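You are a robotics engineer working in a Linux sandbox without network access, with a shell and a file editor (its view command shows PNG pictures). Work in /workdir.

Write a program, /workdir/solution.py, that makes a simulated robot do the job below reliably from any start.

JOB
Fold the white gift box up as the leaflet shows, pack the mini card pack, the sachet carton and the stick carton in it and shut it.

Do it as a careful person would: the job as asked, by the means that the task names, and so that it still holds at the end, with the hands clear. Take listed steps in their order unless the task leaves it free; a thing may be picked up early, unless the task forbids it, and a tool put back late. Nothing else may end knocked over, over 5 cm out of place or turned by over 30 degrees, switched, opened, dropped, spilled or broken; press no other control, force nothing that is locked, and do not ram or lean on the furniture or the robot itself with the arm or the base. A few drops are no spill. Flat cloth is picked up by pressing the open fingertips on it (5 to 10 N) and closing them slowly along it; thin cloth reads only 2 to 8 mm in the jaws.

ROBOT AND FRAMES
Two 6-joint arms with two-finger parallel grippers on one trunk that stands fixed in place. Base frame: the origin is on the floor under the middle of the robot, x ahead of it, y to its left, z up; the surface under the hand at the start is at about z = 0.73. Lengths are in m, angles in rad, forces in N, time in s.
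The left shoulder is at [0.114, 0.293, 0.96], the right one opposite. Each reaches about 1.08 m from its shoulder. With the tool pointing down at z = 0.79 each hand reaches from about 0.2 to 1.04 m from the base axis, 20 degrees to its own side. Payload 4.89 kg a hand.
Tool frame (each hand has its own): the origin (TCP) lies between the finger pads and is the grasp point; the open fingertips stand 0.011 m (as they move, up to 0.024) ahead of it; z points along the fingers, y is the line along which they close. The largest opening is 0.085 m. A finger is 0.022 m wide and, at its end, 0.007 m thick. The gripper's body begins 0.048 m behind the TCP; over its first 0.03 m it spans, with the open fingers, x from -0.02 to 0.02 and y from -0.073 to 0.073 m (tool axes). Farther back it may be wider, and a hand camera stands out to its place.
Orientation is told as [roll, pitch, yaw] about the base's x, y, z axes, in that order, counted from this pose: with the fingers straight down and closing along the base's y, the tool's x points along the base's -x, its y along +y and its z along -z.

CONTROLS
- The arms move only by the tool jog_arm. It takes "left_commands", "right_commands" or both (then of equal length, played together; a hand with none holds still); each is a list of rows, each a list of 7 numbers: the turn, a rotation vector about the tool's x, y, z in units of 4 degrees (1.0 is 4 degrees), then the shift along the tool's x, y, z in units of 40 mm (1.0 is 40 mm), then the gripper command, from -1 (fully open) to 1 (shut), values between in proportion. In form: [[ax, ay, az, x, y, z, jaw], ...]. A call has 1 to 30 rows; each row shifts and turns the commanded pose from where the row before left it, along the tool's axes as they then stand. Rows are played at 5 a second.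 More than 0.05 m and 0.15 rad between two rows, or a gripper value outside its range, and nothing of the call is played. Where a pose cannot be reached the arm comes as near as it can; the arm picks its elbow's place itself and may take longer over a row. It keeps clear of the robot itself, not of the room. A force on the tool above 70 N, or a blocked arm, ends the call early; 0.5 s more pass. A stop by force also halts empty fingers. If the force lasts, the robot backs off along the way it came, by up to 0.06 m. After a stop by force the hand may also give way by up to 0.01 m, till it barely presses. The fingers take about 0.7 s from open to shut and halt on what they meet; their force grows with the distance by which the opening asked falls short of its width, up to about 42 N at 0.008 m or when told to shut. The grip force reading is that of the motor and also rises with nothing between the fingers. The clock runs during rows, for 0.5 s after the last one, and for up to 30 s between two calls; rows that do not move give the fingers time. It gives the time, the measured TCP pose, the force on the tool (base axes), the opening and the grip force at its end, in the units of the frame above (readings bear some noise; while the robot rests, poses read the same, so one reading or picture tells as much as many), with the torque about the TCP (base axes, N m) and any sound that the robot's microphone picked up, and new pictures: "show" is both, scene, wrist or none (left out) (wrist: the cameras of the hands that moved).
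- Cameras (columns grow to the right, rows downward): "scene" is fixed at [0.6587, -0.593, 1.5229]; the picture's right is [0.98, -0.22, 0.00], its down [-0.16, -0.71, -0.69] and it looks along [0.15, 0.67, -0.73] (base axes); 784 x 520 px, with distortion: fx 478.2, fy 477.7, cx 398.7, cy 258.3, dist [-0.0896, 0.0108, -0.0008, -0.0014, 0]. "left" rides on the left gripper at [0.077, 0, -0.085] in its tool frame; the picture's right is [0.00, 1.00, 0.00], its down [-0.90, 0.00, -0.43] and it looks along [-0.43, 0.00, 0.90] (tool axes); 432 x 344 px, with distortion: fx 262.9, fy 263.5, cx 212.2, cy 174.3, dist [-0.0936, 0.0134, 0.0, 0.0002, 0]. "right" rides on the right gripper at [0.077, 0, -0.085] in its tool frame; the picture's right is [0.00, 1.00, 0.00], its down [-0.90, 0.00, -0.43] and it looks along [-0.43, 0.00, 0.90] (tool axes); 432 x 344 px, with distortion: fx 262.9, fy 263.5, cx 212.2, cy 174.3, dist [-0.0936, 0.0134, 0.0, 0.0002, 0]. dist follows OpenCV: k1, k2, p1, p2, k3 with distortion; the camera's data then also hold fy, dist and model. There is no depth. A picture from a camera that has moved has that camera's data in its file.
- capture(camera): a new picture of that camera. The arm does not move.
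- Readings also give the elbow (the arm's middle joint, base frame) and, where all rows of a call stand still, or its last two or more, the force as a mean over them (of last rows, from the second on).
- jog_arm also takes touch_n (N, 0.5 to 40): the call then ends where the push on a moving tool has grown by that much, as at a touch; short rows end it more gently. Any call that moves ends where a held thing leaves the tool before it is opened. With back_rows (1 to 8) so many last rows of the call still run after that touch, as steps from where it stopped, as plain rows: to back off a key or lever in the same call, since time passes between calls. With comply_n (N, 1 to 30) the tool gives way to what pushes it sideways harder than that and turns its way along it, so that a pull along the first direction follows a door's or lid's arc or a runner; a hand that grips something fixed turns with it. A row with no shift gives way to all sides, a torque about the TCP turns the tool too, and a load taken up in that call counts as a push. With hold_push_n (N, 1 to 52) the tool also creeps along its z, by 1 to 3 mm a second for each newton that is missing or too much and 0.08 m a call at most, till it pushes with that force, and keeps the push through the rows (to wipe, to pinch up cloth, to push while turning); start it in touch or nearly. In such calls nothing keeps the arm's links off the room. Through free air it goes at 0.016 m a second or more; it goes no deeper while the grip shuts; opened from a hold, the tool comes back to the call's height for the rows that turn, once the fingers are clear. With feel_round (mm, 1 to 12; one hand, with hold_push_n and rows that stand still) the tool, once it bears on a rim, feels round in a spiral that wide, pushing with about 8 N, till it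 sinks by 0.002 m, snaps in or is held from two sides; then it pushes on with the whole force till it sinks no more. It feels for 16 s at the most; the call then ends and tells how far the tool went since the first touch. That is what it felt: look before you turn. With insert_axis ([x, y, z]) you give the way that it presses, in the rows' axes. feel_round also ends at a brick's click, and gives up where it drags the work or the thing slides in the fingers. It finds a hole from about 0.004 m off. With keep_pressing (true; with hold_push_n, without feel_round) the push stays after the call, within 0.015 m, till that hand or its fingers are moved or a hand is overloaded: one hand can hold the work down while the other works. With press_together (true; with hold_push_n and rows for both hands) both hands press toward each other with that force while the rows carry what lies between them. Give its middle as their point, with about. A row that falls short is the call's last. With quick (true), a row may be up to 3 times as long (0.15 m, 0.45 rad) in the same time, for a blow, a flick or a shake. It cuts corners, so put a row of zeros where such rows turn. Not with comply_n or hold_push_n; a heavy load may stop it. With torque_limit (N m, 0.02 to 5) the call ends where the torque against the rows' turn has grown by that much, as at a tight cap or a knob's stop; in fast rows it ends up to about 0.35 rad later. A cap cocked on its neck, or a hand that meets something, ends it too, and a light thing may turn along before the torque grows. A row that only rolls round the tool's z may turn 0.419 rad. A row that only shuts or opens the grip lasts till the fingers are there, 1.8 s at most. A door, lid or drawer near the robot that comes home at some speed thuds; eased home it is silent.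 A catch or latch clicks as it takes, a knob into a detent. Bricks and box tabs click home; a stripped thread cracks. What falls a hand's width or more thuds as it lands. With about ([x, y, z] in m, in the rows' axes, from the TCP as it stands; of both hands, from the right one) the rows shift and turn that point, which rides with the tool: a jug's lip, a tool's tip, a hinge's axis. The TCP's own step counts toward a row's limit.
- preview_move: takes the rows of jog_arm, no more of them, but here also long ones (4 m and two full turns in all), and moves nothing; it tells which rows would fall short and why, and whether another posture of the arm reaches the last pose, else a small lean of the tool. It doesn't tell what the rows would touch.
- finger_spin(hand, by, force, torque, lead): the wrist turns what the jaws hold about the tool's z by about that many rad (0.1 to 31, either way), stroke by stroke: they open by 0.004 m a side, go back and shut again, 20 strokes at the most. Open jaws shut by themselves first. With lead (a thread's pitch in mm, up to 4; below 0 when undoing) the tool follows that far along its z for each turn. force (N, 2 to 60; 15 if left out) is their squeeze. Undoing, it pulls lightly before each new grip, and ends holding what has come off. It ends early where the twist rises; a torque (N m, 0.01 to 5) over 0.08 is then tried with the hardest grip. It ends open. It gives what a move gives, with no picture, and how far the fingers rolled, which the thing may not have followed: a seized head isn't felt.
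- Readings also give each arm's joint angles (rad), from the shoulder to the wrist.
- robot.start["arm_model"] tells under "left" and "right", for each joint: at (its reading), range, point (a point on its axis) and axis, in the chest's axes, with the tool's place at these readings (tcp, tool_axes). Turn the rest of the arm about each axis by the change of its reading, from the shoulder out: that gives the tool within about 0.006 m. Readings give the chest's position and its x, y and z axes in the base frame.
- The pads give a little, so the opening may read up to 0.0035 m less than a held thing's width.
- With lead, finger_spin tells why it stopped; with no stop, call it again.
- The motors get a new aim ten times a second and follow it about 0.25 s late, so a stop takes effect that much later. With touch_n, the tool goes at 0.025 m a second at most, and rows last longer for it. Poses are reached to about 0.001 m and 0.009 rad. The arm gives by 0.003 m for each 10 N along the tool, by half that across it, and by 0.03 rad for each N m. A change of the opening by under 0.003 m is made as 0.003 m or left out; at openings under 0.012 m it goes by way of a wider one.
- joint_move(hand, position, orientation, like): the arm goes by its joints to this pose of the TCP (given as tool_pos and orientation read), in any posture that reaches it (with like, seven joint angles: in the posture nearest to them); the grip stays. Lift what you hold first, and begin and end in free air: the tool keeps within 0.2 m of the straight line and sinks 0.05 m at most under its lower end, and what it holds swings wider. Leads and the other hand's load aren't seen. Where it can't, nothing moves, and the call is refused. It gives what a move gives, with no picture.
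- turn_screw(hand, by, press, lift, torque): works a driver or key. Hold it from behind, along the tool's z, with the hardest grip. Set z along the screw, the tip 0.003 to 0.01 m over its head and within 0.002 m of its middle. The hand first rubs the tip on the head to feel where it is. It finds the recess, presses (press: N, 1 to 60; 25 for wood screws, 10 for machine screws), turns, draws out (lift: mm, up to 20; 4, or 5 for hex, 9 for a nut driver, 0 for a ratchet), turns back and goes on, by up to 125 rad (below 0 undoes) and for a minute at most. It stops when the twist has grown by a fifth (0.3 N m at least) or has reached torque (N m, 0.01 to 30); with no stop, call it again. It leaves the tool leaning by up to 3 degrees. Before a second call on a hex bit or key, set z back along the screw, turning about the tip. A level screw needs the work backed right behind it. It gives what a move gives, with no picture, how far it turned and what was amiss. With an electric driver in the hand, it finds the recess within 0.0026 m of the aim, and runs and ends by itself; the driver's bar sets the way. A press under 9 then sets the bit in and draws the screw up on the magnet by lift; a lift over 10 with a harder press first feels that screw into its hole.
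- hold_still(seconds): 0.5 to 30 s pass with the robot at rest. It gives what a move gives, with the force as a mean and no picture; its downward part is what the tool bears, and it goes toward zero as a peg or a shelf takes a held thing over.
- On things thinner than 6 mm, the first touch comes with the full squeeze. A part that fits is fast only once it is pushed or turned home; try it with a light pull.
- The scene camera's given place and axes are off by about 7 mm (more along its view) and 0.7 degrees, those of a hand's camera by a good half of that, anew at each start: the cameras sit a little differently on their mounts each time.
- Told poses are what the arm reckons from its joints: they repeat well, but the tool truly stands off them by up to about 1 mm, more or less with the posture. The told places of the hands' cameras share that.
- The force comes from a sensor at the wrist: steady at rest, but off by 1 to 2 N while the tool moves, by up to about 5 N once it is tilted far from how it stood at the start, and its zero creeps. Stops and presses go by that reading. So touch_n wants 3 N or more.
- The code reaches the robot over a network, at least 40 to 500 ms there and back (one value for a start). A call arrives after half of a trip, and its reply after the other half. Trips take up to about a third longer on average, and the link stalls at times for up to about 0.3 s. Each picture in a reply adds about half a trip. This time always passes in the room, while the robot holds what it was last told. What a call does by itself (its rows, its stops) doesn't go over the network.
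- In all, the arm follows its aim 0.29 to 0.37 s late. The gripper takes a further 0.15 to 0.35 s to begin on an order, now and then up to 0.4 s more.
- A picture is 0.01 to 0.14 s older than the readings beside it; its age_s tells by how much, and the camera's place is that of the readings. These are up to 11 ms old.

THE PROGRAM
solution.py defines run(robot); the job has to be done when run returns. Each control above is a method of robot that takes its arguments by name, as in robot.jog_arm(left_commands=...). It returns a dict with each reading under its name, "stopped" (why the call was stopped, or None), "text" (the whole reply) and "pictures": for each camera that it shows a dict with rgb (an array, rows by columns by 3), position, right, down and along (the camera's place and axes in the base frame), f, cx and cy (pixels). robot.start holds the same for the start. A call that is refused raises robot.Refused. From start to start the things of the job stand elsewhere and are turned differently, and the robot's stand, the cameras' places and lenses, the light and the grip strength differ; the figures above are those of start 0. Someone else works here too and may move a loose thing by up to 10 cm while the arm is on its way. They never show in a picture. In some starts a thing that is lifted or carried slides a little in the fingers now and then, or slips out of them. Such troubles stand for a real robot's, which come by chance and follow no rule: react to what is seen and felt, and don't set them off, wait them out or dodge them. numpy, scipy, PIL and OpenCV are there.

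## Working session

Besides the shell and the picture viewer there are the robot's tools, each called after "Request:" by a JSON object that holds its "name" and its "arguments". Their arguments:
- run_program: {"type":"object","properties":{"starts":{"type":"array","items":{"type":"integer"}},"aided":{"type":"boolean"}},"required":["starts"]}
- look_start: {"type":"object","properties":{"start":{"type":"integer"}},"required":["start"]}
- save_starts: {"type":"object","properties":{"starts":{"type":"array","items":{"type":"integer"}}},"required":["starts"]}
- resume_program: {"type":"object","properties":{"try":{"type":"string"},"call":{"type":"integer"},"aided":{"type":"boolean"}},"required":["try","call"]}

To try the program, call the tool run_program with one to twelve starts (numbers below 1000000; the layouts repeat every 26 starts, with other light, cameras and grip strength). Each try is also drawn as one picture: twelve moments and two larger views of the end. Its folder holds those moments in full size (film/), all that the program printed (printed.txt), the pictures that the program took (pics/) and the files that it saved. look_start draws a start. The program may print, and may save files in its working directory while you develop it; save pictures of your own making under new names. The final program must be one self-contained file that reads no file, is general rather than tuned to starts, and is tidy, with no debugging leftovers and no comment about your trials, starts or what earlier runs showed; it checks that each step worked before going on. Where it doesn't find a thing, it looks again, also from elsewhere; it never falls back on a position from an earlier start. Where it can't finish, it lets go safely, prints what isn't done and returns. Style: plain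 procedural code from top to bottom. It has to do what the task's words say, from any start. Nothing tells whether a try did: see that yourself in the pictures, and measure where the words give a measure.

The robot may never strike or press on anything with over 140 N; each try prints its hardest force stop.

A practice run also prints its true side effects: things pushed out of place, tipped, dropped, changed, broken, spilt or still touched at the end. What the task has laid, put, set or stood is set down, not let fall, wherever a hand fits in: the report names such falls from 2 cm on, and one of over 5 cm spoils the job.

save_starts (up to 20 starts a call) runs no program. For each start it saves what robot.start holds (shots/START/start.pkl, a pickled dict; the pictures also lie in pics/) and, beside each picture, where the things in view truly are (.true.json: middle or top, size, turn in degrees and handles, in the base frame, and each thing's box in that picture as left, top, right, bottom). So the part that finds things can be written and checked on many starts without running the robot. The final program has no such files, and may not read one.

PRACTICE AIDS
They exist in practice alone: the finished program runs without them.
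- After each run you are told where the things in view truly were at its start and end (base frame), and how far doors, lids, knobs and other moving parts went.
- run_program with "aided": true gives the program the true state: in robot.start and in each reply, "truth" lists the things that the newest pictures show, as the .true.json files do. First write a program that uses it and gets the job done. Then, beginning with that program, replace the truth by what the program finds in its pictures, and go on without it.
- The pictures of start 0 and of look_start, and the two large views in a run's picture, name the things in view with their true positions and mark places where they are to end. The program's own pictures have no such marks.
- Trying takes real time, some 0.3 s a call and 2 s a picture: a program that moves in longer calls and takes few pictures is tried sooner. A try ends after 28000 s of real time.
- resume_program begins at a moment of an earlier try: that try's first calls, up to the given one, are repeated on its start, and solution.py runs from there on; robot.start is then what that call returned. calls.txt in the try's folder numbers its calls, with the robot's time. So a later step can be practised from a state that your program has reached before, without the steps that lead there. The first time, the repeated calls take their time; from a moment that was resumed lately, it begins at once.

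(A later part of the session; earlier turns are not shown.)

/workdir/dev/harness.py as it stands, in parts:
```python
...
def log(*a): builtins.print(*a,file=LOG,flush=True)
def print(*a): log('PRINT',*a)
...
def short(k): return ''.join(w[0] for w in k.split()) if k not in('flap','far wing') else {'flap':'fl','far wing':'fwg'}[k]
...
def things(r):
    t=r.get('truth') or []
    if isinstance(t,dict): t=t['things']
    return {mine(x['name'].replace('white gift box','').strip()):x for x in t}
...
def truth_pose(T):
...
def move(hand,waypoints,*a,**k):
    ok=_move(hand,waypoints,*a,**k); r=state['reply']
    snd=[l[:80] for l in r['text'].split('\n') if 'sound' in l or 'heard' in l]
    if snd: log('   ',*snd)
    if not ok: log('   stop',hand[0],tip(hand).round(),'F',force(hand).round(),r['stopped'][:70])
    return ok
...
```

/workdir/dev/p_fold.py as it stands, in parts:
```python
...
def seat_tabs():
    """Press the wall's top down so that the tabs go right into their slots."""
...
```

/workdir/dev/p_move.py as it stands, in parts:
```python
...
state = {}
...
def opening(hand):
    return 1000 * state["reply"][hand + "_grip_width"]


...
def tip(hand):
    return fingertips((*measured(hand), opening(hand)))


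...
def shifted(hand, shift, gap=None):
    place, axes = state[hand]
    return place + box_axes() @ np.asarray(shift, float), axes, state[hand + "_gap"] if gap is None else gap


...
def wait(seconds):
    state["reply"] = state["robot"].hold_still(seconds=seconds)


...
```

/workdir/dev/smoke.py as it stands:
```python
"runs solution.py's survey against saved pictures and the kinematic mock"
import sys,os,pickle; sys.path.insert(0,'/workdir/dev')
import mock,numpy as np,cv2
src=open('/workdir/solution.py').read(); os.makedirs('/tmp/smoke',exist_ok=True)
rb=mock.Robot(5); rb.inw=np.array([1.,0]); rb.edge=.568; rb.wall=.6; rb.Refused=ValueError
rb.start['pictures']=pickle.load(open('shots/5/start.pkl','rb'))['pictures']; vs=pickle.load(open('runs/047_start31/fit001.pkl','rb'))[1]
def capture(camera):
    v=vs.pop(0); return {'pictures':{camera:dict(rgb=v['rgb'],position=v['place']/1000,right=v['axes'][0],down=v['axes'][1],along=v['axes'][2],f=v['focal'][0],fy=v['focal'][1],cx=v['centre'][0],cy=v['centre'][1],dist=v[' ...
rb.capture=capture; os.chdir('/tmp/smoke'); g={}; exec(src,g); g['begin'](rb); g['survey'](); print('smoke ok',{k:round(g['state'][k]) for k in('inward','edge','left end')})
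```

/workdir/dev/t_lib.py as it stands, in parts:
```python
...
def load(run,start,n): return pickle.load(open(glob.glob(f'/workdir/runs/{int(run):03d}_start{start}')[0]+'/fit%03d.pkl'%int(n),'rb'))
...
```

```bash
cd /workdir; cat dev/p_pack.py dev/p_lid.py dev/p_run.py; cat dev/mk dev/last dev/ALL; ls dev
```

```text
# ---------------------------------------------------------------- packing

def item_camera(hand, middle, yaw, period=180.0):
    """Of the headings along an item, the one nearest to the shoulder, in the box frame."""
    toward = heading(ARM_BASE[hand] - middle)
    return toward + wrap(yaw - toward, period) - state["box"]["yaw"]


def rough_place(hand, name):
    """Where an item's colour shows in a wide view, from the fixed camera or else from the hand."""
    for outlook in (None, (-150, -260), (0, 0), (-260, -60)):
        view = look(hand, *outlook, shoulder_side(hand), 300) if outlook else snap("scene")
        found = find_item(view, name, box_origin(), 700)
        if found and found[2] < 16:
            return found[0]
    raise Unfinished(f"the {name} was not found")


def spot_item(hand, name, middle):
    """Middle and heading of an item, measured from close above it; `middle` is where it was last seen."""
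    fits, height = [], 170
    for swing in (0, 0, 0, 35, 35, -35, -35, 0):
        found = find_item(look(hand, *to_box(middle)[:2], shoulder_side(hand) + swing, height), name, middle, 130)
        if not found or found[2] > 16:
            middle, height = rough_place(hand, name), 170
            continue
        beyond = stretch(hand, found[0]) > GRASP_REACH
        if beyond or (height < 170 and np.linalg.norm(found[0] - middle) < 12):
            fits.append(found)
            if found[2] < 2.5:
                break
        middle, height = found[0], 150 if beyond else 100
    if not fits:
        raise Unfinished(f"the {name} could not be measured")
    return min(fits, key=lambda one: one[2])[:2]


def needed_pull(hand, name, middle):
    """The way, in the box frame, that an item has to come before the hand can grasp it."""
    inward = (ARM_BASE[hand] - middle) * (1, 1, 0) / stretch(hand, middle)
    too_far = max(0.0, stretch(hand, middle) - GRASP_REACH)
    too_left = max(0.0, 3.5 * (wall_lean(hand, to_box(middle), attitude()) - 470 / SIZES[name][1]))
    return (too_far * inward + too_left * table_side()[1]) @ box_axes()


def draw_nearer(hand, name, middle, yaw):
    """Hook a fingertip behind an item that lies too far off to grasp, and draw it closer."""
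    way = needed_pull(hand, name, middle)
    side = heading(way) + wrap(yaw - state["box"]["yaw"] - heading(way), 90.0)
    toward = heading(ARM_BASE[hand] - middle) - state["box"]["yaw"]
    half = (corners_of(name, yaw) @ box_axes() @ unit(side)).max()
    lean = np.clip((stretch(hand, middle) + half - 870) / 4.6, 0, 42)
    axes = attitude(toward + wrap(side + 90 - toward, 180.0), toward, lean)
    axes = off_wall(hand, to_box(middle) - (half + 18) * unit(side), axes) @ axes
    start = to_box(middle) - (half + bulge(axes, unit(side)) + 9) * unit(side) + (7 + bulge(axes, Z)) * Z
    pull = 9 + (np.linalg.norm(way) + 10) / np.cos(np.radians(heading(way) - side))
    go_over(hand, start + 25 * Z, axes, height=90)
    if move(hand, [at(start, axes)], step=5, touch_n=6):
        move(hand, [at(start + pull * unit(side), axes)], step=10)
        move(hand, [shifted(hand, 8 * (Z - unit(side)))])
    travel(hand, [rise(hand, 60)])
    note("drawn", hand, None)


def nudge(hand, middle):
    """Drag an item under a fingertip, away from the box's wall, so that the fingers can get around it."""
    point = to_box(middle)
    inside = abs(point[0]) < SIDE_X and abs(point[1]) < WALL_Y
    way = heading(-point if inside else point * Y - 60 * X)
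    axes = attitude(item_camera(hand, middle, way + state["box"]["yaw"]), way, 15 * inside)
    go_over(hand, point + 85 * Z, axes)
    move(hand, [at(point + 12 * Z, axes)], step=4, touch_n=4)
    move(hand, [shifted(hand, 35 * unit(way) - 2 * Z)], step=5, touch_n=12)
    travel(hand, [rise(hand, 90)])
    note("nudged", hand, None)


def grasp(hand, name, middle, yaw):
    """Take an item across its width; gives the place and axes of the tool."""
    width = SIZES[name][1]
    toward = heading(ARM_BASE[hand] - middle) - state["box"]["yaw"]
    axes = attitude(item_camera(hand, middle, yaw), toward, max(0.0, (stretch(hand, middle) - 905) / 4.6))
    axes = off_wall(hand, to_box(middle), axes) @ axes
    place, axes, _ = at(to_box(middle) + (7.5 + bulge(axes, Z) + 0.3 * width * abs(axes[2, 1])) * Z, axes, width)
    travel(hand, [(place + 85 * Z, axes, width + 14)])
    if not move(hand, [(place, axes, width + 14)], step=5, touch_n=6):
        place = state[hand][0] + 2 * Z
        if tip(hand)[2] > ITEM_TOP + 5:
            raise Unfinished(f"the fingers met something beside the {name}")
    move(hand, [(place, axes, width - 5)], rest=4)
    note("grasp", hand, None)
    if abs(opening(hand) - width + 0.5) > 2.5:
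        raise Unfinished(f"the {name} is not in the fingers")
    return place, axes


def carry(hand, place, axes):
    """Carry the held item above the box's walls and lower it onto a place; tells whether it got down."""
    gap = state[hand + "_gap"]
    if not move(hand, [rise(hand, 78), (place + 73 * Z, axes, gap)], step=25, rest=1, carrying=True):
        return False
    for _ in range(2):
        move(hand, [(place - 2 * Z, axes, gap)], step=4, carrying=True, touch_n=6)
        if measured(hand)[0][2] < place[2] + 8:
            break
    return measured(hand)[0][2] < place[2] + 8 + ITEM_HEIGHT


def put_in(hand, name, middle, yaw):
    """Set an item down in its place in the box, or else back where it lay."""
    place, axes = grasp(hand, name, middle, yaw)
    level = attitude(0, 0, -np.degrees(np.arcsin(axes[2, 0])))
    if not carry(hand, *at((*SLOTS[name], 7.0 + bulge(level, Z)), level, SIZES[name][1])[:2]):
        carry(hand, place, axes)
        raise Unfinished(f"something is in the way of the {name}")
    note("set", hand, None)


def is_packed(name, middle, yaw):
    """In the box, clear of where the wings and the flap come down."""
    x, y, _ = to_box(middle + corners_of(name, yaw)).T
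    return np.abs(x).max() < 93 and -64 < y.min() and y.max() < 77


def pack_item(hand, name, middle):
    tried = []
    for _ in range(12):
        locate(y=20, hand=hand)
        middle, yaw = spot_item(hand, name, middle)
        if is_packed(name, middle, yaw):
            return
        try:
            if needed_pull(hand, name, middle).any():
                draw_nearer(hand, name, middle, yaw)
            elif sum(np.linalg.norm(middle - spot) < 12 for spot in tried) > 1:
                tried.clear()
                nudge(hand, middle)
            else:
                tried.append(middle)
                put_in(hand, name, middle, yaw)
        except Unfinished as trouble:
            print("Trouble:", trouble)
        middle = to_world(tip(hand) * (1, 1, 0))
        move(hand, [shifted(hand, 0 * Z, SIZES[name][1] + 8)], rest=3)
    raise Unfinished(f"the {name} could not be packed")


def pack():
    places = {name: rough_place("right", name) for name in SIZES}
    hand = min(ARM_BASE, key=lambda name: stretch(name, places["mini card pack"]) + stretch(name, box_origin()))
    stow("left" if hand == "right" else "right")
    if hand == "left":
        views = [look(hand, 0, 20, camera, height) for camera, height in ((0, 230), (-70, 150))]
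        state["box"] = fit(views, state["box"], mount_doubts(hand))
        learn_white(views[0])
        note("survey", None, views)
    for name in sorted(SIZES, key=lambda name: stretch(hand, places[name])):
        pack_item(hand, name, places[name])
    if hand == "left":
        stow(hand)
# ---------------------------------------------------------------- the lid

def fold_flap(attempt):
    """The flap is left springy: its rubbing on the front wall is what keeps the lid shut."""
    travel("right", [rise("right"), at((-15, 350, 130), attitude(0))])
    pin("left", 25, 178, leaning_left(36, -50))
    fold_from_table("flap", np.array([-10, FLAP_Y, HALF]), Y, FLAP, attitude(0, -90, 2), 136 + 5 * attempt)


def fold_far_wing(attempt):
    travel("right", [rise("right"), at((-160, 240, 130), attitude(90))])
    pin("left", 25, 178, leaning_left(36, -50))
    fold_from_table("far wing", np.array([-WING_X, 228, HALF]), -X, WING, attitude(90, 0, 2), 163 + 5 * attempt)


def fold_near_wing(attempt):
    pin("right", -40, 205, attitude(90, 150, 8))
    fold_from_below(np.array([WING_X, 222, HALF]), WING, attitude(-62, -62, 46), 167 + 5 * attempt)


def raise_lid(attempt):
    """Tilt the back wall up from below, so that a finger can later get behind the lid."""
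    slide_box(5)
    pin("right", -20, 20, attitude(175, 180, 6), 28)
    axes = attitude(-38, -38, 58)
    hinge = np.array([99, WALL_Y, HALF])
    points = []
    for angle in np.radians(np.arange(0, 65, 4)):
        radial, ahead = np.cos(angle) * Y + np.sin(angle) * Z, np.cos(angle) * Z - np.sin(angle) * Y
        points.append(hinge + 112 * radial - 17 * ahead)
    lift_from_below(points, axes)


def fold_lid_panels():
    place_box(EDGE_INSET, 112, state["inward"] + 180)
    carry_out(fold_flap, {"flap": (62, 94)}, y=170)
    carry_out(fold_far_wing, {"far wing": (88, 104)}, y=130)
    carry_out(fold_near_wing, {"near wing": (88, 104)}, y=130)


def lift_lid():
    carry_out(raise_lid, {"back wall": (12, 36), "lid": (-6, 22)}, y=130)
    place_box(122, 85, state["inward"] + 180)
    state["station"] = None


def lid_frame(angle):
    """Directions along the lid and out of its top, with the lid tipped over from upright."""
    cos, sin = np.cos(np.radians(angle)), np.sin(np.radians(angle))
    return cos * Z - sin * Y, cos * Y + sin * Z


def fork(angle, radius=60.0, pitch=None):
    """Open right hand with one finger on the lid and, unless a pitch is given, the other behind the back wall."""
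    radial, normal = lid_frame(angle)
    front = np.array([45, WALL_Y, WALL + HALF]) + radius * radial + HALF * normal
    if pitch is None:
        pitch = np.degrees(np.arccos((WALL_Y + HALF - front[1]) / FORK))
    rear = turn(X, -pitch) @ Y
    return at(front + rear * FORK / 2 + normal * max(0.0, 6.5 * rear @ normal), attitude(0, 90, pitch), FORK)


def on_flap(angle, slope, reach, axes):
    """Left fingertip on the flap, which hangs `slope` degrees inward of plumb, `reach` from its crease."""
    hang, outside = turn(X, slope) @ -Z, turn(X, slope) @ -Y
    crease = np.array([45, WALL_Y, WALL + HALF]) + (FLAP_Y - LID_Y) * lid_frame(angle)[0]
    corner = -11 * axes[:, 0] + 6.5 * np.sign(axes[1, 1]) * axes[:, 1]
    return at(crease + reach * hang + HALF * outside - corner, axes)


def tip_lid_over():
    axes = attitude(0, 90, 25)
    rising = flap_path(np.array([45, WALL_Y, HALF]), Y, FLAP_Y + HALF - WALL_Y, axes, np.arange(18.0, 90.0, 4.0), 22.0)
    rear = turn(X, -25) @ Y * FORK / 2
    rising = [at(fingertips(waypoint) + rear, axes, FORK) for waypoint in rising]
    go_over("right", fingertips(rising[0]) + 28 * Y, axes, FORK, height=230)
    pin("left", 70, -74, attitude(-40, -40, 45), 18, WALL + 2 * HALF)
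    move("right", rising, rest=1)
    note("lift", "right")
    move("right", [fork(angle, 128, 25) for angle in np.arange(0, 51, 5)], rest=1)
    note("over", "right")
    move("right", [fork(50, 60, 37)], step=10)
    move("right", [fork(50)], step=3, rest=1)
    note("fork", "right")


def tuck_flap():
    """While the right hand brings the lid down, the left one keeps the flap inside the front wall."""
    axes = attitude(-40, -40, 45)
    move("left", [shifted("left", 12 * Z), shifted("left", (10, -45, 20)), on_flap(62, -68, 36, axes)], step=20, rest=1)
    settle("left")
    move("right", [fork(angle) for angle in (54, 58, 63)], rest=1)
    note("fork", "right")
    move("left", [on_flap(62, slope, 36, axes) for slope in np.arange(-55, -7, 6)], rest=1)
    note("flap", "left")
    for angle, slope, reach in ((66, -5, 35), (69, -3, 33), (72, -2, 28), (75, -4, 21), (78, -12, 15)):
        move("right", [fork(angle + 2)], rest=1)
        move("left", [on_flap(angle, slope, reach, axes)], rest=1)
        note("tuck", "left")
    move("left", [shifted("left", (0, -25, 3)), shifted("left", (40, -45, 40))], step=10, rest=1)
    note("off", "left")
    move("right", [fork(angle) for angle in (86, 90, 93.5)], step=2, rest=1)
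    note("down", "right")
    wait(5)
    move("right", [shifted("right", (0, 8, 15))], step=4, rest=1)
    travel("right", [rise("right", 220)])
    note("free", "right")


def close_lid(attempt):
    tip_lid_over()
    tuck_flap()


def shut_box():
    carry_out(close_lid, {"back wall": (82, 98), "lid": (84, 98)})
# ---------------------------------------------------------------- the job

STEPS = [("finding the blank", survey), ("folding up the sides", fold_sides), ("folding in the ears", fold_ears),
         ("locking the front wall", fold_front), ("folding the wings and the flap", fold_lid_panels),
         ("raising the lid", lift_lid), ("packing the three items", pack), ("shutting the lid", shut_box)]


def begin(robot):
    state.clear()
    state.update(robot=robot, reply=robot.start, inward=0.0, station=None, white={},
                 box=dict.fromkeys(["x", "y", "yaw", *PANELS], 0.0))
    for hand in ARM_BASE:
        settle(hand)
        state[hand + "_gap"] = min(85.0, opening(hand))


def withdraw(robot):
    """Lift each hand that is still down at the work."""
    for hand in ARM_BASE:
        try:
            settle(hand)
            if tip(hand)[2] < 125:
                unpin(hand)
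                move(hand, [rise(hand, 180)], step=15, touch_n=15)
        except robot.Refused as trouble:
            print(f"The {hand} hand could not be lifted:", trouble)


def run(robot):
    begin(robot)
    for number, (_, step) in enumerate(STEPS):
        try:
            step()
        except (Unfinished, robot.Refused) as trouble:
            print("Stopped:", trouble)
            print("Not done:", ", ".join(name for name, _ in STEPS[number:]))
            withdraw(robot)
            return
    print("The box is folded, packed and shut.")
#!/usr/bin/env python
"dev/mk stage1,stage2 [run_no after_stage] [v=N]"
import sys,glob,pickle,os
os.chdir('/workdir')
a=[x for x in sys.argv[1:] if '=' not in x]; o=dict(x.split('=') for x in sys.argv[1:] if '=' in x)
parts=[p for p in('move','see','fold','pack','lid','run') if os.path.exists(f'dev/p_{p}.py') and p not in o.get('skip','')]
s='\n'.join(open(f'dev/p_{p}.py').read() for p in parts); saved=None
if len(a)>1:
    d=glob.glob(f'runs/{int(a[1]):03d}_start'+o.get('s','*'))[0]; t,st=pickle.load(open(f'{d}/{a[2]}.pkl','rb')); saved=pickle.dumps(st)
    c=[l.split() for l in open(d+'/calls.txt')]; n=min(c,key=lambda l:(round(abs(float(l[1])-t),1),l[3]=='capture'))
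    print('resume',os.path.basename(d),n)
s+=f"\nVERB={o.get('v',1)}\nSAVED={saved!r}\nSTAGES={a[0].split(',')!r}\n"+open('dev/harness.py').read()
if os.path.exists('dev/extra.py'): s+=open('dev/extra.py').read()
open('solution.py','w').write(s); compile(s,'s','exec')
cd /workdir; for d in $(ls -d runs/* | tail -${1:-1}); do echo "#### $d"; cat $d/log.txt | sed 's/  */ /g; s/\[ /[/g; s/ \]/]/g; s/\. / /g; s/\.\]/]/g' | grep -E "${2:-.}" | cut -c1-${3:-170}; done
survey,fold_sides,fold_ears,fold_front,fold_lid_panels,lift_lid,pack,shut_box
ALL
ed.py
grip.py
harness.py
items.py
kin.py
last
lay.py
lib0.py
lib1.py
m1.png
m2.png
mk
mk2
mock.py
mont.py
p_fold.py
p_lid.py
p_move.py
p_pack.py
p_run.py
p_see.py
poses.py
smoke.py
t_all.py
t_col.py
t_edge.py
t_fit.py
t_item.py
t_items.py
t_lib.py
t_mask.py
t_see.py
t_wall.py
tail
util.py
```

```bash
cd /workdir; cat dev/harness.py; cat dev/tail dev/ed.py dev/t_fit.py; ls runs | tail -9; ls runs/051_start51 | head -80
```

```text
# ---- DEV
import sys,pickle,traceback,time,builtins
np.set_printoptions(precision=1,suppress=True,linewidth=200)
LOG=open('log.txt','w'); FITS=[]
def log(*a): builtins.print(*a,file=LOG,flush=True)
def print(*a): log('PRINT',*a)
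NAMES={'side':'side','ear':'ear'}
def mine(k): return k.replace('right','near').replace('left','far').replace('lid wing','wing').replace('lid flap','flap')
def short(k): return ''.join(w[0] for w in k.split()) if k not in('flap','far wing') else {'flap':'fl','far wing':'fwg'}[k]
REF={'':(0,0),'near side':(130.6,0),'far side':(-130.6,0),'lid':(0,216.3),'back wall':(0,110.8),'front wall':(0,-110.7),'flap':(0,317.3),'inner wall':(0,-174.9)}
def things(r):
    t=r.get('truth') or []
    if isinstance(t,dict): t=t['things']
    return {mine(x['name'].replace('white gift box','').strip()):x for x in t}
def angles(r): return ' '.join(short(k)+':%.0f'%v['now'] for k,v in things(r).items() if 'now' in v and abs(v['now'])>0.9)
def truth_pose(T):
    A=[];B=[]
    if '' not in T: return None
    for k,v in REF.items():
        if k in T and abs(T[k].get('now',0))<1 and T[k]['centre'][2]<0.7325: A.append(v);B.append(T[k]['centre'][:2])
    if len(A)<2: return np.r_[np.array(T['']['centre'][:2])*1000,730],T['']['yaw']
    A=np.array(A,float);B=np.array(B)*1000
    yaw=np.degrees(np.angle(np.sum(((B-B.mean(0))@[1,1j])*np.conj((A-A.mean(0))@[1,1j]))))
    return np.r_[B.mean(0)-turn(Z,yaw)[:2,:2]@A.mean(0),730],yaw
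def peek():
    h=state['robot']; return h.jog_arm(left_commands=[[0]*6+[float(np.clip(1-state['left_gap']/42.5,-1,1))]],right_commands=[[0]*6+[float(np.clip(1-state['right_gap']/42.5,-1,1))]],show='both')
def snap(camera):
    r=state['robot'].capture(camera=camera); v=as_view(camera,r['pictures'][camera]); v['T']=things(r); return v
def slim(v): return {**{k:x for k,x in v.items() if k!='shades'},'rgb':v['rgb'].astype(np.uint8)}
def versus(T,m,panels=()):
    p=truth_pose(T); o=''
    if p: o='err %s %.1f'%((((m['x'],m['y'],730)-p[0])@turn(Z,m['yaw']))[:2],wrap(m['yaw']-p[1]))
    for k in PANELS:
        t=T.get(k,{}).get('now')
        if k in panels or (t is not None and abs(t-m[k])>5): o+=' %s:%.0f/%s'%(short(k),m[k],'?' if t is None else '%.0f'%t)
    return o
def keep(*a): FITS.append(a); pickle.dump(a,open('fit%03d.pkl'%len(FITS),'wb')); return len(FITS)
def note(tag,hand,cam='scene'):
    r=state['reply']
    if hand is None:
        b=state['box']
        if tag=='fit':
            v,panels,m=cam; n=keep(tag,slim(v),panels,dict(b),m)
            log(f" fit{n} t{r['time']:.0f} moved",to_box((m['x'],m['y'],730))[:2],'%.1f'%wrap(m['yaw']-b['yaw']),'sh%.2f'%share_seen(v,m),versus(v.get('T',{}),m,panels))
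        elif tag=='survey':
            n=keep(tag,[slim(v) for v in cam],dict(b)); log(f' survey{n}',box_origin()[:2],'%.0f'%b['yaw'],np.round([share_seen(v,b) for v in cam],2).tolist(),versus(cam[0].get('T',{}),b))
        elif tag=='item':
            name,f,v=cam; t=v.get('T',{}).get(name)
            if not f or f[2]>16:
                if t and in_sight(v,project(v,1000*np.array(t['centre']))) and sys._getframe(2).f_code.co_name!='is_packed': log(' item',name[:4],v['camera'][0],'none',keep(tag,slim(v),name,dict(b)))
                return
            if not any(x[0]=='item' and np.array_equal(x[1]['place'],v['place']) and v['camera']!='scene' for x in FITS[-1:]): keep(tag,slim(v),name,dict(b))
            log(f' item{len(FITS)}',name[:4],v['camera'][0],to_box(f[0])[:2].round(),'r%.1f'%f[2],*(['err',(f[0]-1000*np.array(t['centre']))[:2],'%.0f'%wrap(f[1]-t['yaw'],180),'z%.0f'%(t['centre'][2]*1000)] if t else []))
        elif tag=='amiss':
            if cam: log(' AMISS',cam)
        else: log(' '+tag,np.round(cam,2).tolist())
        return
    e=(measured(hand)[0]-state[hand][0])@box_axes(); a=''
    if cam and VERB: a=angles(state['robot'].capture(camera=hand))
    if VERB or tag in QUIET: log(f"{tag} {hand[0]} t{r['time']:.0f}",tip(hand).round(),'e',e,'F',force(hand).round(),'w%.1f'%opening(hand),a)
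QUIET={'grasp','set','seat','pinch'}
_move=move
def move(hand,waypoints,*a,**k):
    ok=_move(hand,waypoints,*a,**k); r=state['reply']
    snd=[l[:80] for l in r['text'].split('\n') if 'sound' in l or 'heard' in l]
    if snd: log('   ',*snd)
    if not ok: log('   stop',hand[0],tip(hand).round(),'F',force(hand).round(),r['stopped'][:70])
    return ok
_travel=travel
def travel(hand,waypoints,*a,**k):
    try: _travel(hand,waypoints,*a,**k)
    except Unfinished:
        log('   MISS',[f.name for f in traceback.extract_stack()[-4:-1]],fingertips(waypoints[-1]).round(),'got',tip(hand).round(),'%.0f'%np.degrees(Rotation.from_matrix(state[hand][1].T@waypoints[-1][1]).magnitude()),'q',np.degrees(state['reply'][hand+'_joint angles']).round()); raise
def run(robot):
    robot_start=robot.start; t0=time.time()
    begin(robot); state.update(pickle.loads(SAVED) if SAVED else {})
    if 'table' in state: state['inward'],state['edge']=state['table']; state.setdefault('left end',795.)
    try:
        for s in STAGES:
            log('==',s,'t%.0f'%state['reply']['time'],time.strftime('%H:%M:%S'),'cpu%.0f'%time.process_time()); globals()[s]()
            wait(0.5); r=state['reply']
            pickle.dump((r['time'],{k:v for k,v in state.items() if k not in('robot','reply')}),open(s+'.pkl','wb'))
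        log('DONE t%.0f'%r['time'],time.strftime('%H:%M:%S'))
    except Exception as e:
        log('FAIL',repr(e)[:200],[f'{f.name}:{f.lineno}' for f in traceback.extract_tb(e.__traceback__)][1:])
        for h in('left','right'): log(h,tip(h),'e',(measured(h)[0]-state[h][0])@box_axes(),'F',force(h),'q',np.degrees(state['reply'][h+'_joint angles']).round())
        log(state['reply']['text'][:200].split('\n')[0]); log(angles(peek()))
cd /workdir; dev/last ${3:-1} . 400 | sed -n "/== $1/,\$p" | sed 's/ wt:86.[0-9]* iw:94.[0-9]*//; s/ \(wt\|iw\|fw\|[nf][fb]e\|ns\|fs\):\(8[6-9]\|9[0-4]\)\b//g' | cut -c1-170 | head -${2:-50}
M,S,F,P,L=[f'/workdir/dev/p_{x}.py' for x in('move','see','fold','pack','lid')]; H='/workdir/dev/harness.py'; K='/workdir/dev/mock.py'
def sub(path,old,new,n=1):
    s=open(path).read(); assert s.count(old)>=1,(path,old); open(path,'w').write(s.replace(old,new,n))
"t_fit run:start:n ... ; draws truth-angle model | refit"
exec(open('/workdir/dev/t_lib.py').read()); ims=[]
for a in sys.argv[1:]:
    _,v,panels,b,m=load(*a.split(':')); v=fat(v); state['box']=b
    t=time.time(); m=fit_folds(v,b,panels); print(a,'sh%.2f'%share_seen(v,m),versus(v['T'],m,panels),'%.1fs'%(time.time()-t))
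    ims.append(draw(v,{**m,**{k:v['T'][k]['now'] for k in PANELS if 'now' in v['T'].get(k,{})}}))
sheet(ims,2 if len(ims)<5 else 3)
050_start66
051_start30
051_start36
051_start43
051_start46
051_start49
051_start51
051_start53
051_start66
calls.txt
film
film.png
fit001.pkl
fit002.pkl
fit003.pkl
fit004.pkl
fit005.pkl
fit006.pkl
fit007.pkl
fit008.pkl
fit009.pkl
fit010.pkl
fit011.pkl
fit012.pkl
fit013.pkl
fit014.pkl
fit015.pkl
fit016.pkl
fit017.pkl
fit018.pkl
fit019.pkl
fit020.pkl
fit021.pkl
fit022.pkl
fit023.pkl
fit024.pkl
fit025.pkl
fit026.pkl
fit027.pkl
fit028.pkl
fit029.pkl
fit030.pkl
fit031.pkl
fit032.pkl
fit033.pkl
fit034.pkl
fit035.pkl
fit036.pkl
fit037.pkl
fit038.pkl
fit039.pkl
fit040.pkl
fit041.pkl
fold_ears.pkl
fold_front.pkl
fold_lid_panels.pkl
fold_sides.pkl
lift_lid.pkl
log.txt
pack.pkl
pics
printed.txt
solution.py
survey.pkl
```

```bash
cd /workdir; cat runs/051_start51/log.txt | sed 's/  */ /g; s/\[ /[/g; s/ \]/]/g; s/\. / /g; s/\.\]/]/g' | cut -c1-230
```

```text
== survey t0 05:36:06 cpu0
 first [0.82, 0.96]
 survey1 [771.5 -4.1] 184 [0.98, 0.94, 0.88, 0.72] err [-0.7 0.8] 0.0
 edge [80.24, 360.08, 569.45]
 end [586.88]
== fold_sides t21 05:36:31 cpu7
 station [100.0, 120.0]
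 fit2 t34 moved [9.2 -5.1] 2.7 sh0.90 err [0.2 0.9] 0.2
 station [100.0, 120.0]
 fit3 t91 moved [1.9 0.4] -1.0 sh0.92 err [-0.2 0.3] 0.2 fs:86/86 ffe:-13/-13 fbe:-13/-13
 station [60.0, 120.0]
 fit4 t108 moved [-0.3 0.6] 0.3 sh0.88 err [-0.2 0.5] 0.1
 fit5 t149 moved [-3 -0.5] -0.6 sh0.81 err [-0.4 0.4] 0.1 ns:88/88 nfe:-20/-20 nbe:-20/-19
== fold_ears t151 05:37:36 cpu9
 stop r [-116 -15 46] F [-2 1 -1] stopped in row 17 (right hand): the force on the tool changed by as mu
 fit6 t251 moved [-1.2 0.1] -0.3 sh0.77 err [-0.3 -0] 0.0 ns:106/77 nbe:82/90 fs:87/87 ffe:88/88 fbe:88/88
 AMISS ['near side', 'near back ear']
 stop r [-115 -16 47] F [-2 0 -0] stopped in row 17 (right hand): the force on the tool changed by as mu
 fit7 t311 moved [-1.4 0.8] -0.4 sh0.80 err [-0.4 -0.2] 0.0 ns:76/76 nbe:94/94 fs:87/87 ffe:89/88 fbe:88/88
 stop l [108 -15 48] F [-0 -0 -1] stopped in row 19 (left hand): the force on the tool changed by as muc
 fit8 t370 moved [-2 -0.1] 0.0 sh0.88 err [-0.8 -0.1] 0.1 ns:89/89 nfe:91/91
== fold_front t372 05:39:28 cpu11
pinch l t414 [28 -77 12] e [-1.6 0.6 0] F [-2 3 1] w13.2 
seat l t422 [24 -76 64] e [0 0 0] F [7 -3 26] w0.0 
 fit9 t435 moved [0.9 0.2] -0.1 sh0.87 err [0.5 0.2] 0.0 fw:90/90 wt:86/70 iw:94/108
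== fold_lid_panels t436 05:40:04 cpu12
 station [60.0, 8.0]
 fit10 t453 moved [1.1 0.7] 0.3 sh0.89 err [0.6 -0.1] 0.4 wt:86/70 iw:94/108
 fit11 t507 moved [-0.6 0.2] 0.3 sh0.91 err [-0.2 0.4] 0.2 wt:86/70 fl:79/79
 fit12 t566 moved [-2.1 0.3] -0.4 sh0.71 err [0.2 0.7] -0.0 wt:86/52 iw:94/63 fwg:96/96
 fit13 t608 moved [-2.3 -0.2] 0.0 sh0.65 err [-1.5 0.3] 0.0 wt:86/52 iw:94/63 nw:95/96
== lift_lid t610 05:41:29 cpu13
 fit14 t652 moved [-0.3 0.2] 0.6 sh0.71 err [0 0.2] -0.1 wt:86/52 iw:94/63 bw:18/22 l:5/-0
 station [122.0, 35.0]
 fit15 t670 moved [-0.5 -0.8] -0.1 sh0.68 err [-0 0.3] 0.0 fw:90/52 wt:86/52 iw:94/63 l:5/-0
== pack t672 05:42:03 cpu14
 item16 mini s [-150 -384] r10.7 err [9.6 -1.7] 1 z742
 item17 sach s [-72 -385] r9.1 err [11.5 -2.4] 2 z742
 item18 stic s [-208 -382] r0.5 err [0.6 -1.5] 1 z742
 survey19 [692 -33.3] 180 [0.65, 0.72] err [-0 0.3] 0.0 fw:90/52 wt:86/52 iw:94/63
 fit20 t691 moved [0.9 -1.3] -0.2 sh0.64 err [0.9 -1] -0.2 fw:89/52 wt:86/52 iw:94/63 l:7/-0
 item21 sach l [-59 -387] r0.4 err [-0.2 0.8] -1 z742
 item22 sach l [-60 -387] r0.3 err [0.5 0.3] -1 z742
grasp l t708 [-60 -387 9] e [-0.1 -0.3 1.2] F [0 -0 0] w47.6 
 stop l [44 -4 19] F [0 0 -0] stopped in row 19 (left hand): the force on the tool changed by as muc
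 stop l [43 -4 8] F [-0 0 1] stopped in row 4 (left hand): the force on the tool changed by as much
set l t719 [43 -4 8] e [0 0 0] F [-0 0 1] w47.6 
 fit23 t724 moved [-0.6 -1] -0.1 sh0.65 err [0.3 -2] -0.3 fw:89/44 wt:86/53 iw:94/62
 item24 sach l [43 -5] r0.7 err [0.3 1.7] 1 z741
 item25 sach l [43 -4] r0.7 err [0.8 1.6] 1 z741
 fit26 t732 moved [-0.3 0.6] 0.1 sh0.63 err [-0 -1.4] -0.2 fw:92/44 wt:86/53 iw:94/62
 item27 mini l [-139 -385] r0.4 err [-0.1 0.8] -1 z742
 item28 mini l [-139 -384] r0.4 err [0.4 0.3] -2 z742
grasp l t749 [-139 -384 8] e [0.1 -0.1 0.8] F [0 0 3] w52.4 
 stop l [-44 -4 12] F [-0 0 0] stopped in row 19 (left hand): the force on the tool changed by as muc
set l t759 [-44 -4 12] e [0 0 0] F [-0 0 0] w52.0 
 fit29 t764 moved [0.1 7.9] -0.1 sh0.61 err [0.1 6.5] -0.3 fw:93/44 wt:86/53 iw:94/62
 item30 mini l [-45 -13] r0.5 err [-0.1 1.2] 1 z741
 item31 mini l [-45 -13] r0.6 err [0.1 1.1] 1 z741
 fit32 t772 moved [0.5 -7.3] 0.0 sh0.77 err [0.6 -0.8] -0.3 fw:100/44 wt:86/53 iw:94/62
 item33 stic l [-206 -384] r0.5 err [0.2 0.8] -2 z742
 item34 stic l [-207 -384] r0.5 err [0.7 0.9] -1 z742
grasp l t789 [-206 -385 8] e [0.2 -0.8 0.8] F [0 0 0] w26.0 
 stop l [2 53 7] F [0 0 1] stopped in row 19 (left hand): the force on the tool changed by as muc
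set l t799 [2 53 7] e [0 0 0] F [0 0 1] w26.0 
 fit35 t804 moved [-0.1 -0.6] -0.0 sh0.76 err [0.5 -1.4] -0.3 fw:101/44 wt:86/53 iw:94/62
 item36 stic l [0 53] r0.4 err [0.1 0.6] 1 z741
 item37 stic l [-1 53] r0.4 err [0.7 0.4] 1 z741
== shut_box t814 05:43:14 cpu17
 fit38 t882 moved [1 0.3] 0.3 sh0.66 err [1.8 -0.3] -0.0 fw:96/36 wt:86/56 iw:94/64 bw:12/50 l:109/52 fl:79/65
 AMISS ['back wall', 'lid']
 stop r [41 28 146] F [0 1 1] stopped in row 5 (right hand): the force on the tool passed its limit 
 fit39 t956 moved [13.9 -4.9] 1.2 sh0.33 err [17.8 -1.1] 0.2 wt:86/55 iw:94/63 bw:114/50 l:81/65 fs:89/74 fbe:88/104
 fit40 t961 moved [-14.4 -5] 0.5 sh0.39 err [-10.4 -0.8] -0.5 fw:94/34 wt:86/55 iw:94/63 bw:6/? l:54/65 fs:86/74 fbe:88/104
 fit41 t967 moved [23.2 5.2] -9.6 sh0.21 err [25.2 13.7] -10.6 iw:94/63 bw:111/50 l:82/65 nbe:94/103 fs:83/74 fbe:83/104
FAIL Unfinished('the box was not found again') ['shut_box:1320', 'carry_out:862', 'locate:745']
left [249.7 -219.7 150.7] e [-0.3 -0.2 -0.1] F [-0 0.4 -0.1] q [14 2 0 125 127 90 -22]
right [-19.6 30.3 250.5] e [0 0 0] F [0 0 0] q [14 39 0 58 89 78 53]
time: 966.8
fl:80 l:65 nw:97 bw:50 nbe:103 iw:63 fs:74 ffe:90 nfe:91 ns:75 wt:55 fw:34
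```

```bash
cd /workdir; for d in runs/04[3-9]* runs/05[01]*; do echo "$d: $(grep -A4 -E '== fold_front' $d/log.txt 2>/dev/null | tail -n +2 | sed 's/  */ /g; s/\[ /[/g; s/ \]/]/g; s/\. / /g; s/\.\]/]/g' | cut -c1-110 | tr '\n' '|')"; done | grep pinch | cut -c1-330
```

```text
runs/047_start28: pinch l t451 [29 -79 13] e [-0.7 -1.2 0.9] F [-5 -2 -0] w9.2 | heard: click, click|seat l t460 [24 -76 63] e [0 0 0] F [12 -1 24] w0.0 | fit9 t474 moved [-0.4 -0.7] 0.1 sh0.86 err [1.2 -0.1] -0.1 fw:89/90 wt:86/92 iw:94/88|
runs/047_start29: pinch l t368 [29 -78 15] e [-0.8 -0.1 2.6] F [-3 -5 3] w9.3 | heard: click, click|seat l t377 [24 -75 63] e [0 0 0] F [11 1 23] w0.0 | fit8 t390 moved [-0.7 0.7] 0.2 sh0.92 err [1.7 0.5] 0.1 fw:89/90|
runs/047_start32: pinch l t336 [29 -77 12] e [-0.4 0.7 -0.1] F [-1 8 2] w9.1 | heard: click, click|seat l t343 [24 -75 63] e [0 0 0] F [7 -3 24] w0.0 | fit8 t355 moved [0.2 0.1] 0.0 sh0.82 err [1.1 -0.6] -0.0 fw:89/90|
runs/047_start34: pinch l t344 [29 -79 13] e [-1.1 -1 0.8] F [-3 -4 4] w9.2 | heard: click, click|seat l t352 [25 -75 62] e [0 0 0] F [8 -0 25] w0.0 | fit8 t365 moved [-1.2 -1.4] 0.4 sh0.89 err [-0.1 -0.8] 0.1 fw:90/90|
runs/047_start35: pinch l t327 [29 -79 12] e [-1.1 -1.3 -0.1] F [-0 -2 2] w9.2 | heard: click, click|seat l t334 [24 -75 62] e [0 0 0] F [8 -0 22] w0.0 | fit8 t346 moved [-1.3 -1] -0.0 sh0.93 err [0.8 -0.1] -0.2 fw:89/90 wt:86/94 iw:94/86|
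runs/047_start40: pinch l t351 [29 -78 12] e [-0.7 -0.1 -0.2] F [0 0 -2] w9.2 | heard: click, click|seat l t359 [25 -76 63] e [0 0 0] F [8 -4 24] w0.0 | fit9 t371 moved [0.7 -1.2] 0.2 sh0.88 err [0.5 -1.5] 0.2 fw:90/90|
runs/051_start30: pinch l t346 [29 -78 11] e [-1.3 -0.1 -0.9] F [-1 4 -0] w9.2 | heard: click, click|seat l t354 [25 -76 63] e [0 0 0] F [10 -0 23] w0.0 | fit8 t366 moved [-0.3 0.3] 0.1 sh0.92 err [2 0.5] -0.0 fw:89/90|
runs/051_start36: pinch l t349 [29 -78 12] e [-0.6 0.4 -0.2] F [-3 4 -0] w9.2 | heard: click, click|seat l t357 [25 -75 62] e [0 0 0] F [9 -3 26] w0.0 | fit9 t369 moved [0.3 1.1] 0.3 sh0.86 err [2.1 0.3] 0.1 fw:89/90|
runs/051_start43: pinch l t339 [29 -78 12] e [-1.1 0 -0.7] F [-3 7 0] w9.7 | heard: click, click|seat l t347 [24 -76 62] e [0 0 0] F [7 -4 24] w0.0 | fit9 t358 moved [-1.4 -0.4] -0.2 sh0.86 err [1.4 -1] 0.2 fw:89/90|
runs/051_start46: pinch l t364 [30 -78 13] e [-0.1 -0.1 0.9] F [-2 1 0] w9.1 | heard: click, click|seat l t371 [25 -75 62] e [0 0 0] F [8 -1 25] w0.0 | fit10 t383 moved [0 -0] 0.3 sh0.82 err [0.8 0.3] 0.3 fw:89/90|
runs/051_start49: pinch l t340 [29 -78 13] e [-0.6 -0.2 0.9] F [-4 2 0] w9.3 | heard: click, click|seat l t347 [24 -76 63] e [0 0 0] F [6 -2 24] w0.0 | fit9 t358 moved [0.5 -1.1] 0.1 sh0.80 err [0.8 -1.5] 0.1 fw:89/90 wt:86/92 iw:94/88|
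runs/051_start51: pinch l t414 [28 -77 12] e [-1.6 0.6 0] F [-2 3 1] w13.2 |seat l t422 [24 -76 64] e [0 0 0] F [7 -3 26] w0.0 | fit9 t435 moved [0.9 0.2] -0.1 sh0.87 err [0.5 0.2] 0.0 fw:90/90 wt:86/70 iw:94/108|== fold_lid_panels t436 05:40:04 cpu12|
runs/051_start53: pinch l t364 [29 -78 12] e [-0.7 0 -0.2] F [-1 4 -2] w9.2 | heard: click, click|seat l t372 [24 -75 63] e [0 0 0] F [10 0 24] w0.0 | fit10 t383 moved [-0.9 0] -0.1 sh0.90 err [-0.3 -1.9] 0.1 fw:89/90|
runs/051_start66: pinch l t412 [30 -79 12] e [0.1 -0.8 0] F [1 -3 4] w9.1 | heard: click, click|seat l t421 [25 -74 63] e [0 0 0] F [5 -3 24] w0.0 | fit10 t433 moved [-0.6 0] 0.2 sh0.89 err [2.2 0.3] 0.2 fw:89/90 wt:86/92 iw:94/87|
```

```bash
cd /workdir; cat dev/t_lib.py; python - <<'E'
import pickle,cv2,numpy as np
ims=[]
for r,n in (('051_start51',8),('051_start51',9),('051_start53',9),('051_start53',10)):
    a=pickle.load(open(f'runs/{r}/fit{n:03d}.pkl','rb')); v=a[1]
    print(r,n,{k:round(x['now']) for k,x in v['T'].items() if 'now' in x})
    ims.append(cv2.resize(v['rgb'],None,fx=1.6,fy=1.6,interpolation=cv2.INTER_CUBIC))
cv2.imwrite('dev/m1.png',np.vstack([np.hstack(ims[:2]),np.hstack(ims[2:])])[...,::-1])
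E
sed -n '/^ *1[0-9][0-9] /p' runs/051_start51/calls.txt | awk '$2>365 && $2<440' | cut -c1-150
```

```text
import pickle,json,glob,time,sys
for p in('move','see','fold','pack','lid'): exec(open(f'/workdir/dev/p_{p}.py').read())
np.set_printoptions(precision=1,suppress=True,linewidth=200)
def note(*a): pass
H=open('/workdir/dev/harness.py').read(); exec(H[H.index('def mine('):H.index('def peek')]); exec(H[H.index('def versus('):H.index('def keep')])
def fat(v):
    rgb=v['rgb'].astype(np.float32); sh=cv2.GaussianBlur(np.dstack([rgb[...,2]-.35*rgb[...,0],rgb[...,2]]),(0,0),.6); return {**v,'rgb':rgb,'shades':sh,'white':np.percentile(sh[...,0],95)}
def load(run,start,n): return pickle.load(open(glob.glob(f'/workdir/runs/{int(run):03d}_start{start}')[0]+'/fit%03d.pkl'%int(n),'rb'))
def draw(view,model,k=2):
    im=cv2.resize(view['rgb'].astype(np.uint8)[:,:,::-1],None,fx=k,fy=k,interpolation=cv2.INTER_CUBIC)
    n,s,p,nr,o,c=find_edges(view,model,3.)
    for q,oo,cc in zip(p,o,c): cv2.circle(im,tuple(((q+.5)*k-.5).round().astype(int)),2 if k>1 else 1,(0,200,0) if cc>.5 and abs(oo)<1.5 else (0,0,255),-1)
    return im
def sheet(ims,cols,path='/workdir/dev/m1.png'):
    h,w=ims[0].shape[:2]; ims=[cv2.resize(i,(w,h)) for i in ims]; ims+=[0*ims[0]]*(-len(ims)%cols)
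    cv2.imwrite(path,np.vstack([np.hstack(ims[i:i+cols]) for i in range(0,len(ims),cols)]))
051_start51 8 {'far side': 87, 'far back ear': 88, 'far front ear': 88, 'near front ear': 91, 'near back ear': 94, 'near side': 89, 'back wall': 0, 'front wall': 0, 'wall top': 0, 'inner wall': 0, 'lid': 0}
051_start51 9 {'wall top': 70, 'far side': 88, 'inner wall': 108, 'far back ear': 88, 'front wall': 90, 'near front ear': 90, 'near back ear': 94, 'near side': 90, 'back wall': 0, 'lid': 0, 'far wing': 0}
051_start53 9 {'far side': 87, 'far front ear': 88, 'far back ear': 90, 'near front ear': 89, 'near back ear': 91, 'near side': 87, 'front wall': 0, 'back wall': 0, 'wall top': 0, 'inner wall': 0, 'lid': 0}
051_start53 10 {'wall top': 88, 'far side': 90, 'far front ear': 90, 'far back ear': 90, 'inner wall': 91, 'front wall': 90, 'near front ear': 90, 'near back ear': 91, 'near side': 90, 'back wall': 0, 'lid': 0}
108 365.7 s jog_arm
109 369.9 s jog_arm
110 370.1 s capture
111 371.8 s hold_still
112 376.3 s jog_arm
113 377.9 s jog_arm
114 379.6 s jog_arm
115 383.1 s jog_arm
116 386.0 s jog_arm
117 391.3 s jog_arm
118 393.6 s jog_arm
119 397.0 s jog_arm
120 400.3 s jog_arm
121 406.5 s jog_arm
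122 411.1 s jog_arm
123 413.9 s jog_arm
124 415.6 s jog_arm
125 417.3 s jog_arm
126 419.2 s jog_arm
127 422.0 s jog_arm
128 423.9 s jog_arm
129 426.8 s jog_arm
130 428.7 s jog_arm
131 430.5 s jog_arm
132 434.6 s jog_arm
133 434.8 s capture
134 436.4 s hold_still
```

View /workdir/dev/m1.png

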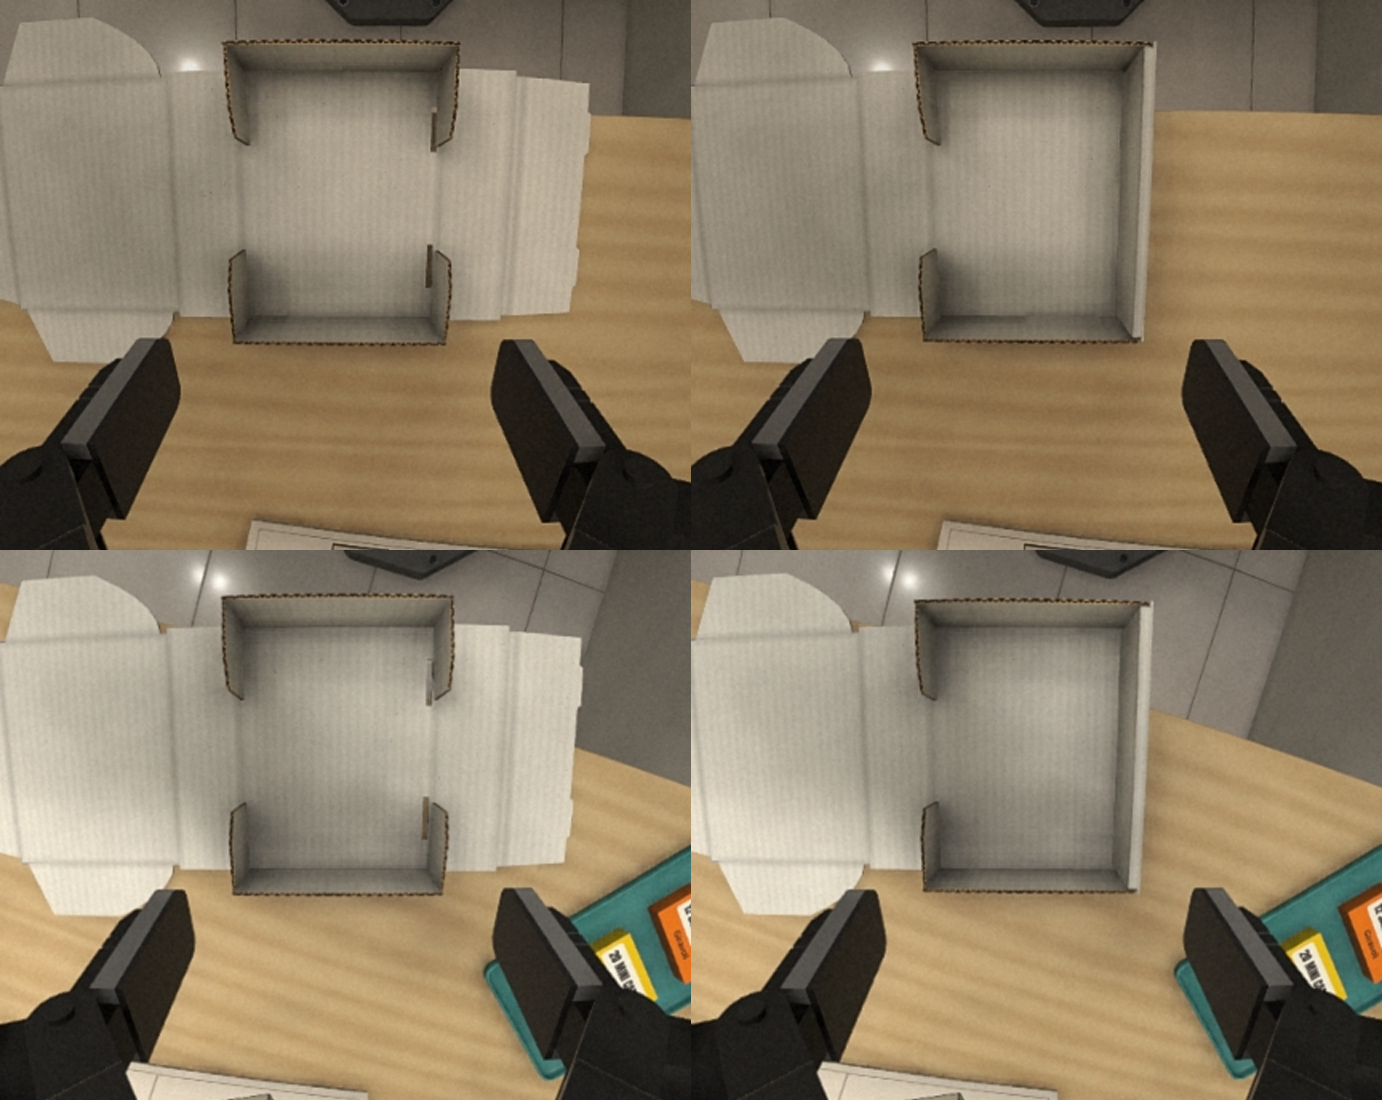

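```bash
cd /workdir; cat > dev/extra.py <<'E'
def probe():
    state['left_gap']=0.; state['right_gap']=0.
    def show(tag):
        r=state['robot'].capture(camera='left'); r2=state['robot'].capture(camera='scene')
        T={**things(r2),**things(r)}
        log(tag,tip('left').round(1),'w%.1f'%opening('left'),'gf',state['reply']['left_grip_force'],' '.join(short(k)+':%.1f'%v['now'] for k,v in T.items() if 'now' in v and abs(v['now'])>.9),truth_pose(T))
    show('start'); log(state['box']['x'],state['box']['y'],state['box']['yaw'])
    wait(2); show('later')
    move('left',[shifted('left',0*Z,25)],rest=3); show('open')
    move('left',[shifted('left',0*Z,0)],rest=4); show('pinch2')
    move('left',[shifted('left',0*Z,25)],rest=3); show('open')
    move('left',[shifted('left',10*Z,25),shifted('left',10*Z,0)],rest=4); show('pinch3')
    move('left',[shifted('left',0*Z,40)],rest=3); show('open')
    seat_tabs(); show('seat')
E
dev/mk probe 51 fold_ears s=51; python dev/smoke.py
```

```text
resume 051_start51 ['111', '371.8', 's', 'hold_still']
smoke ok {'inward': 0, 'edge': 569, 'left end': 594}
```

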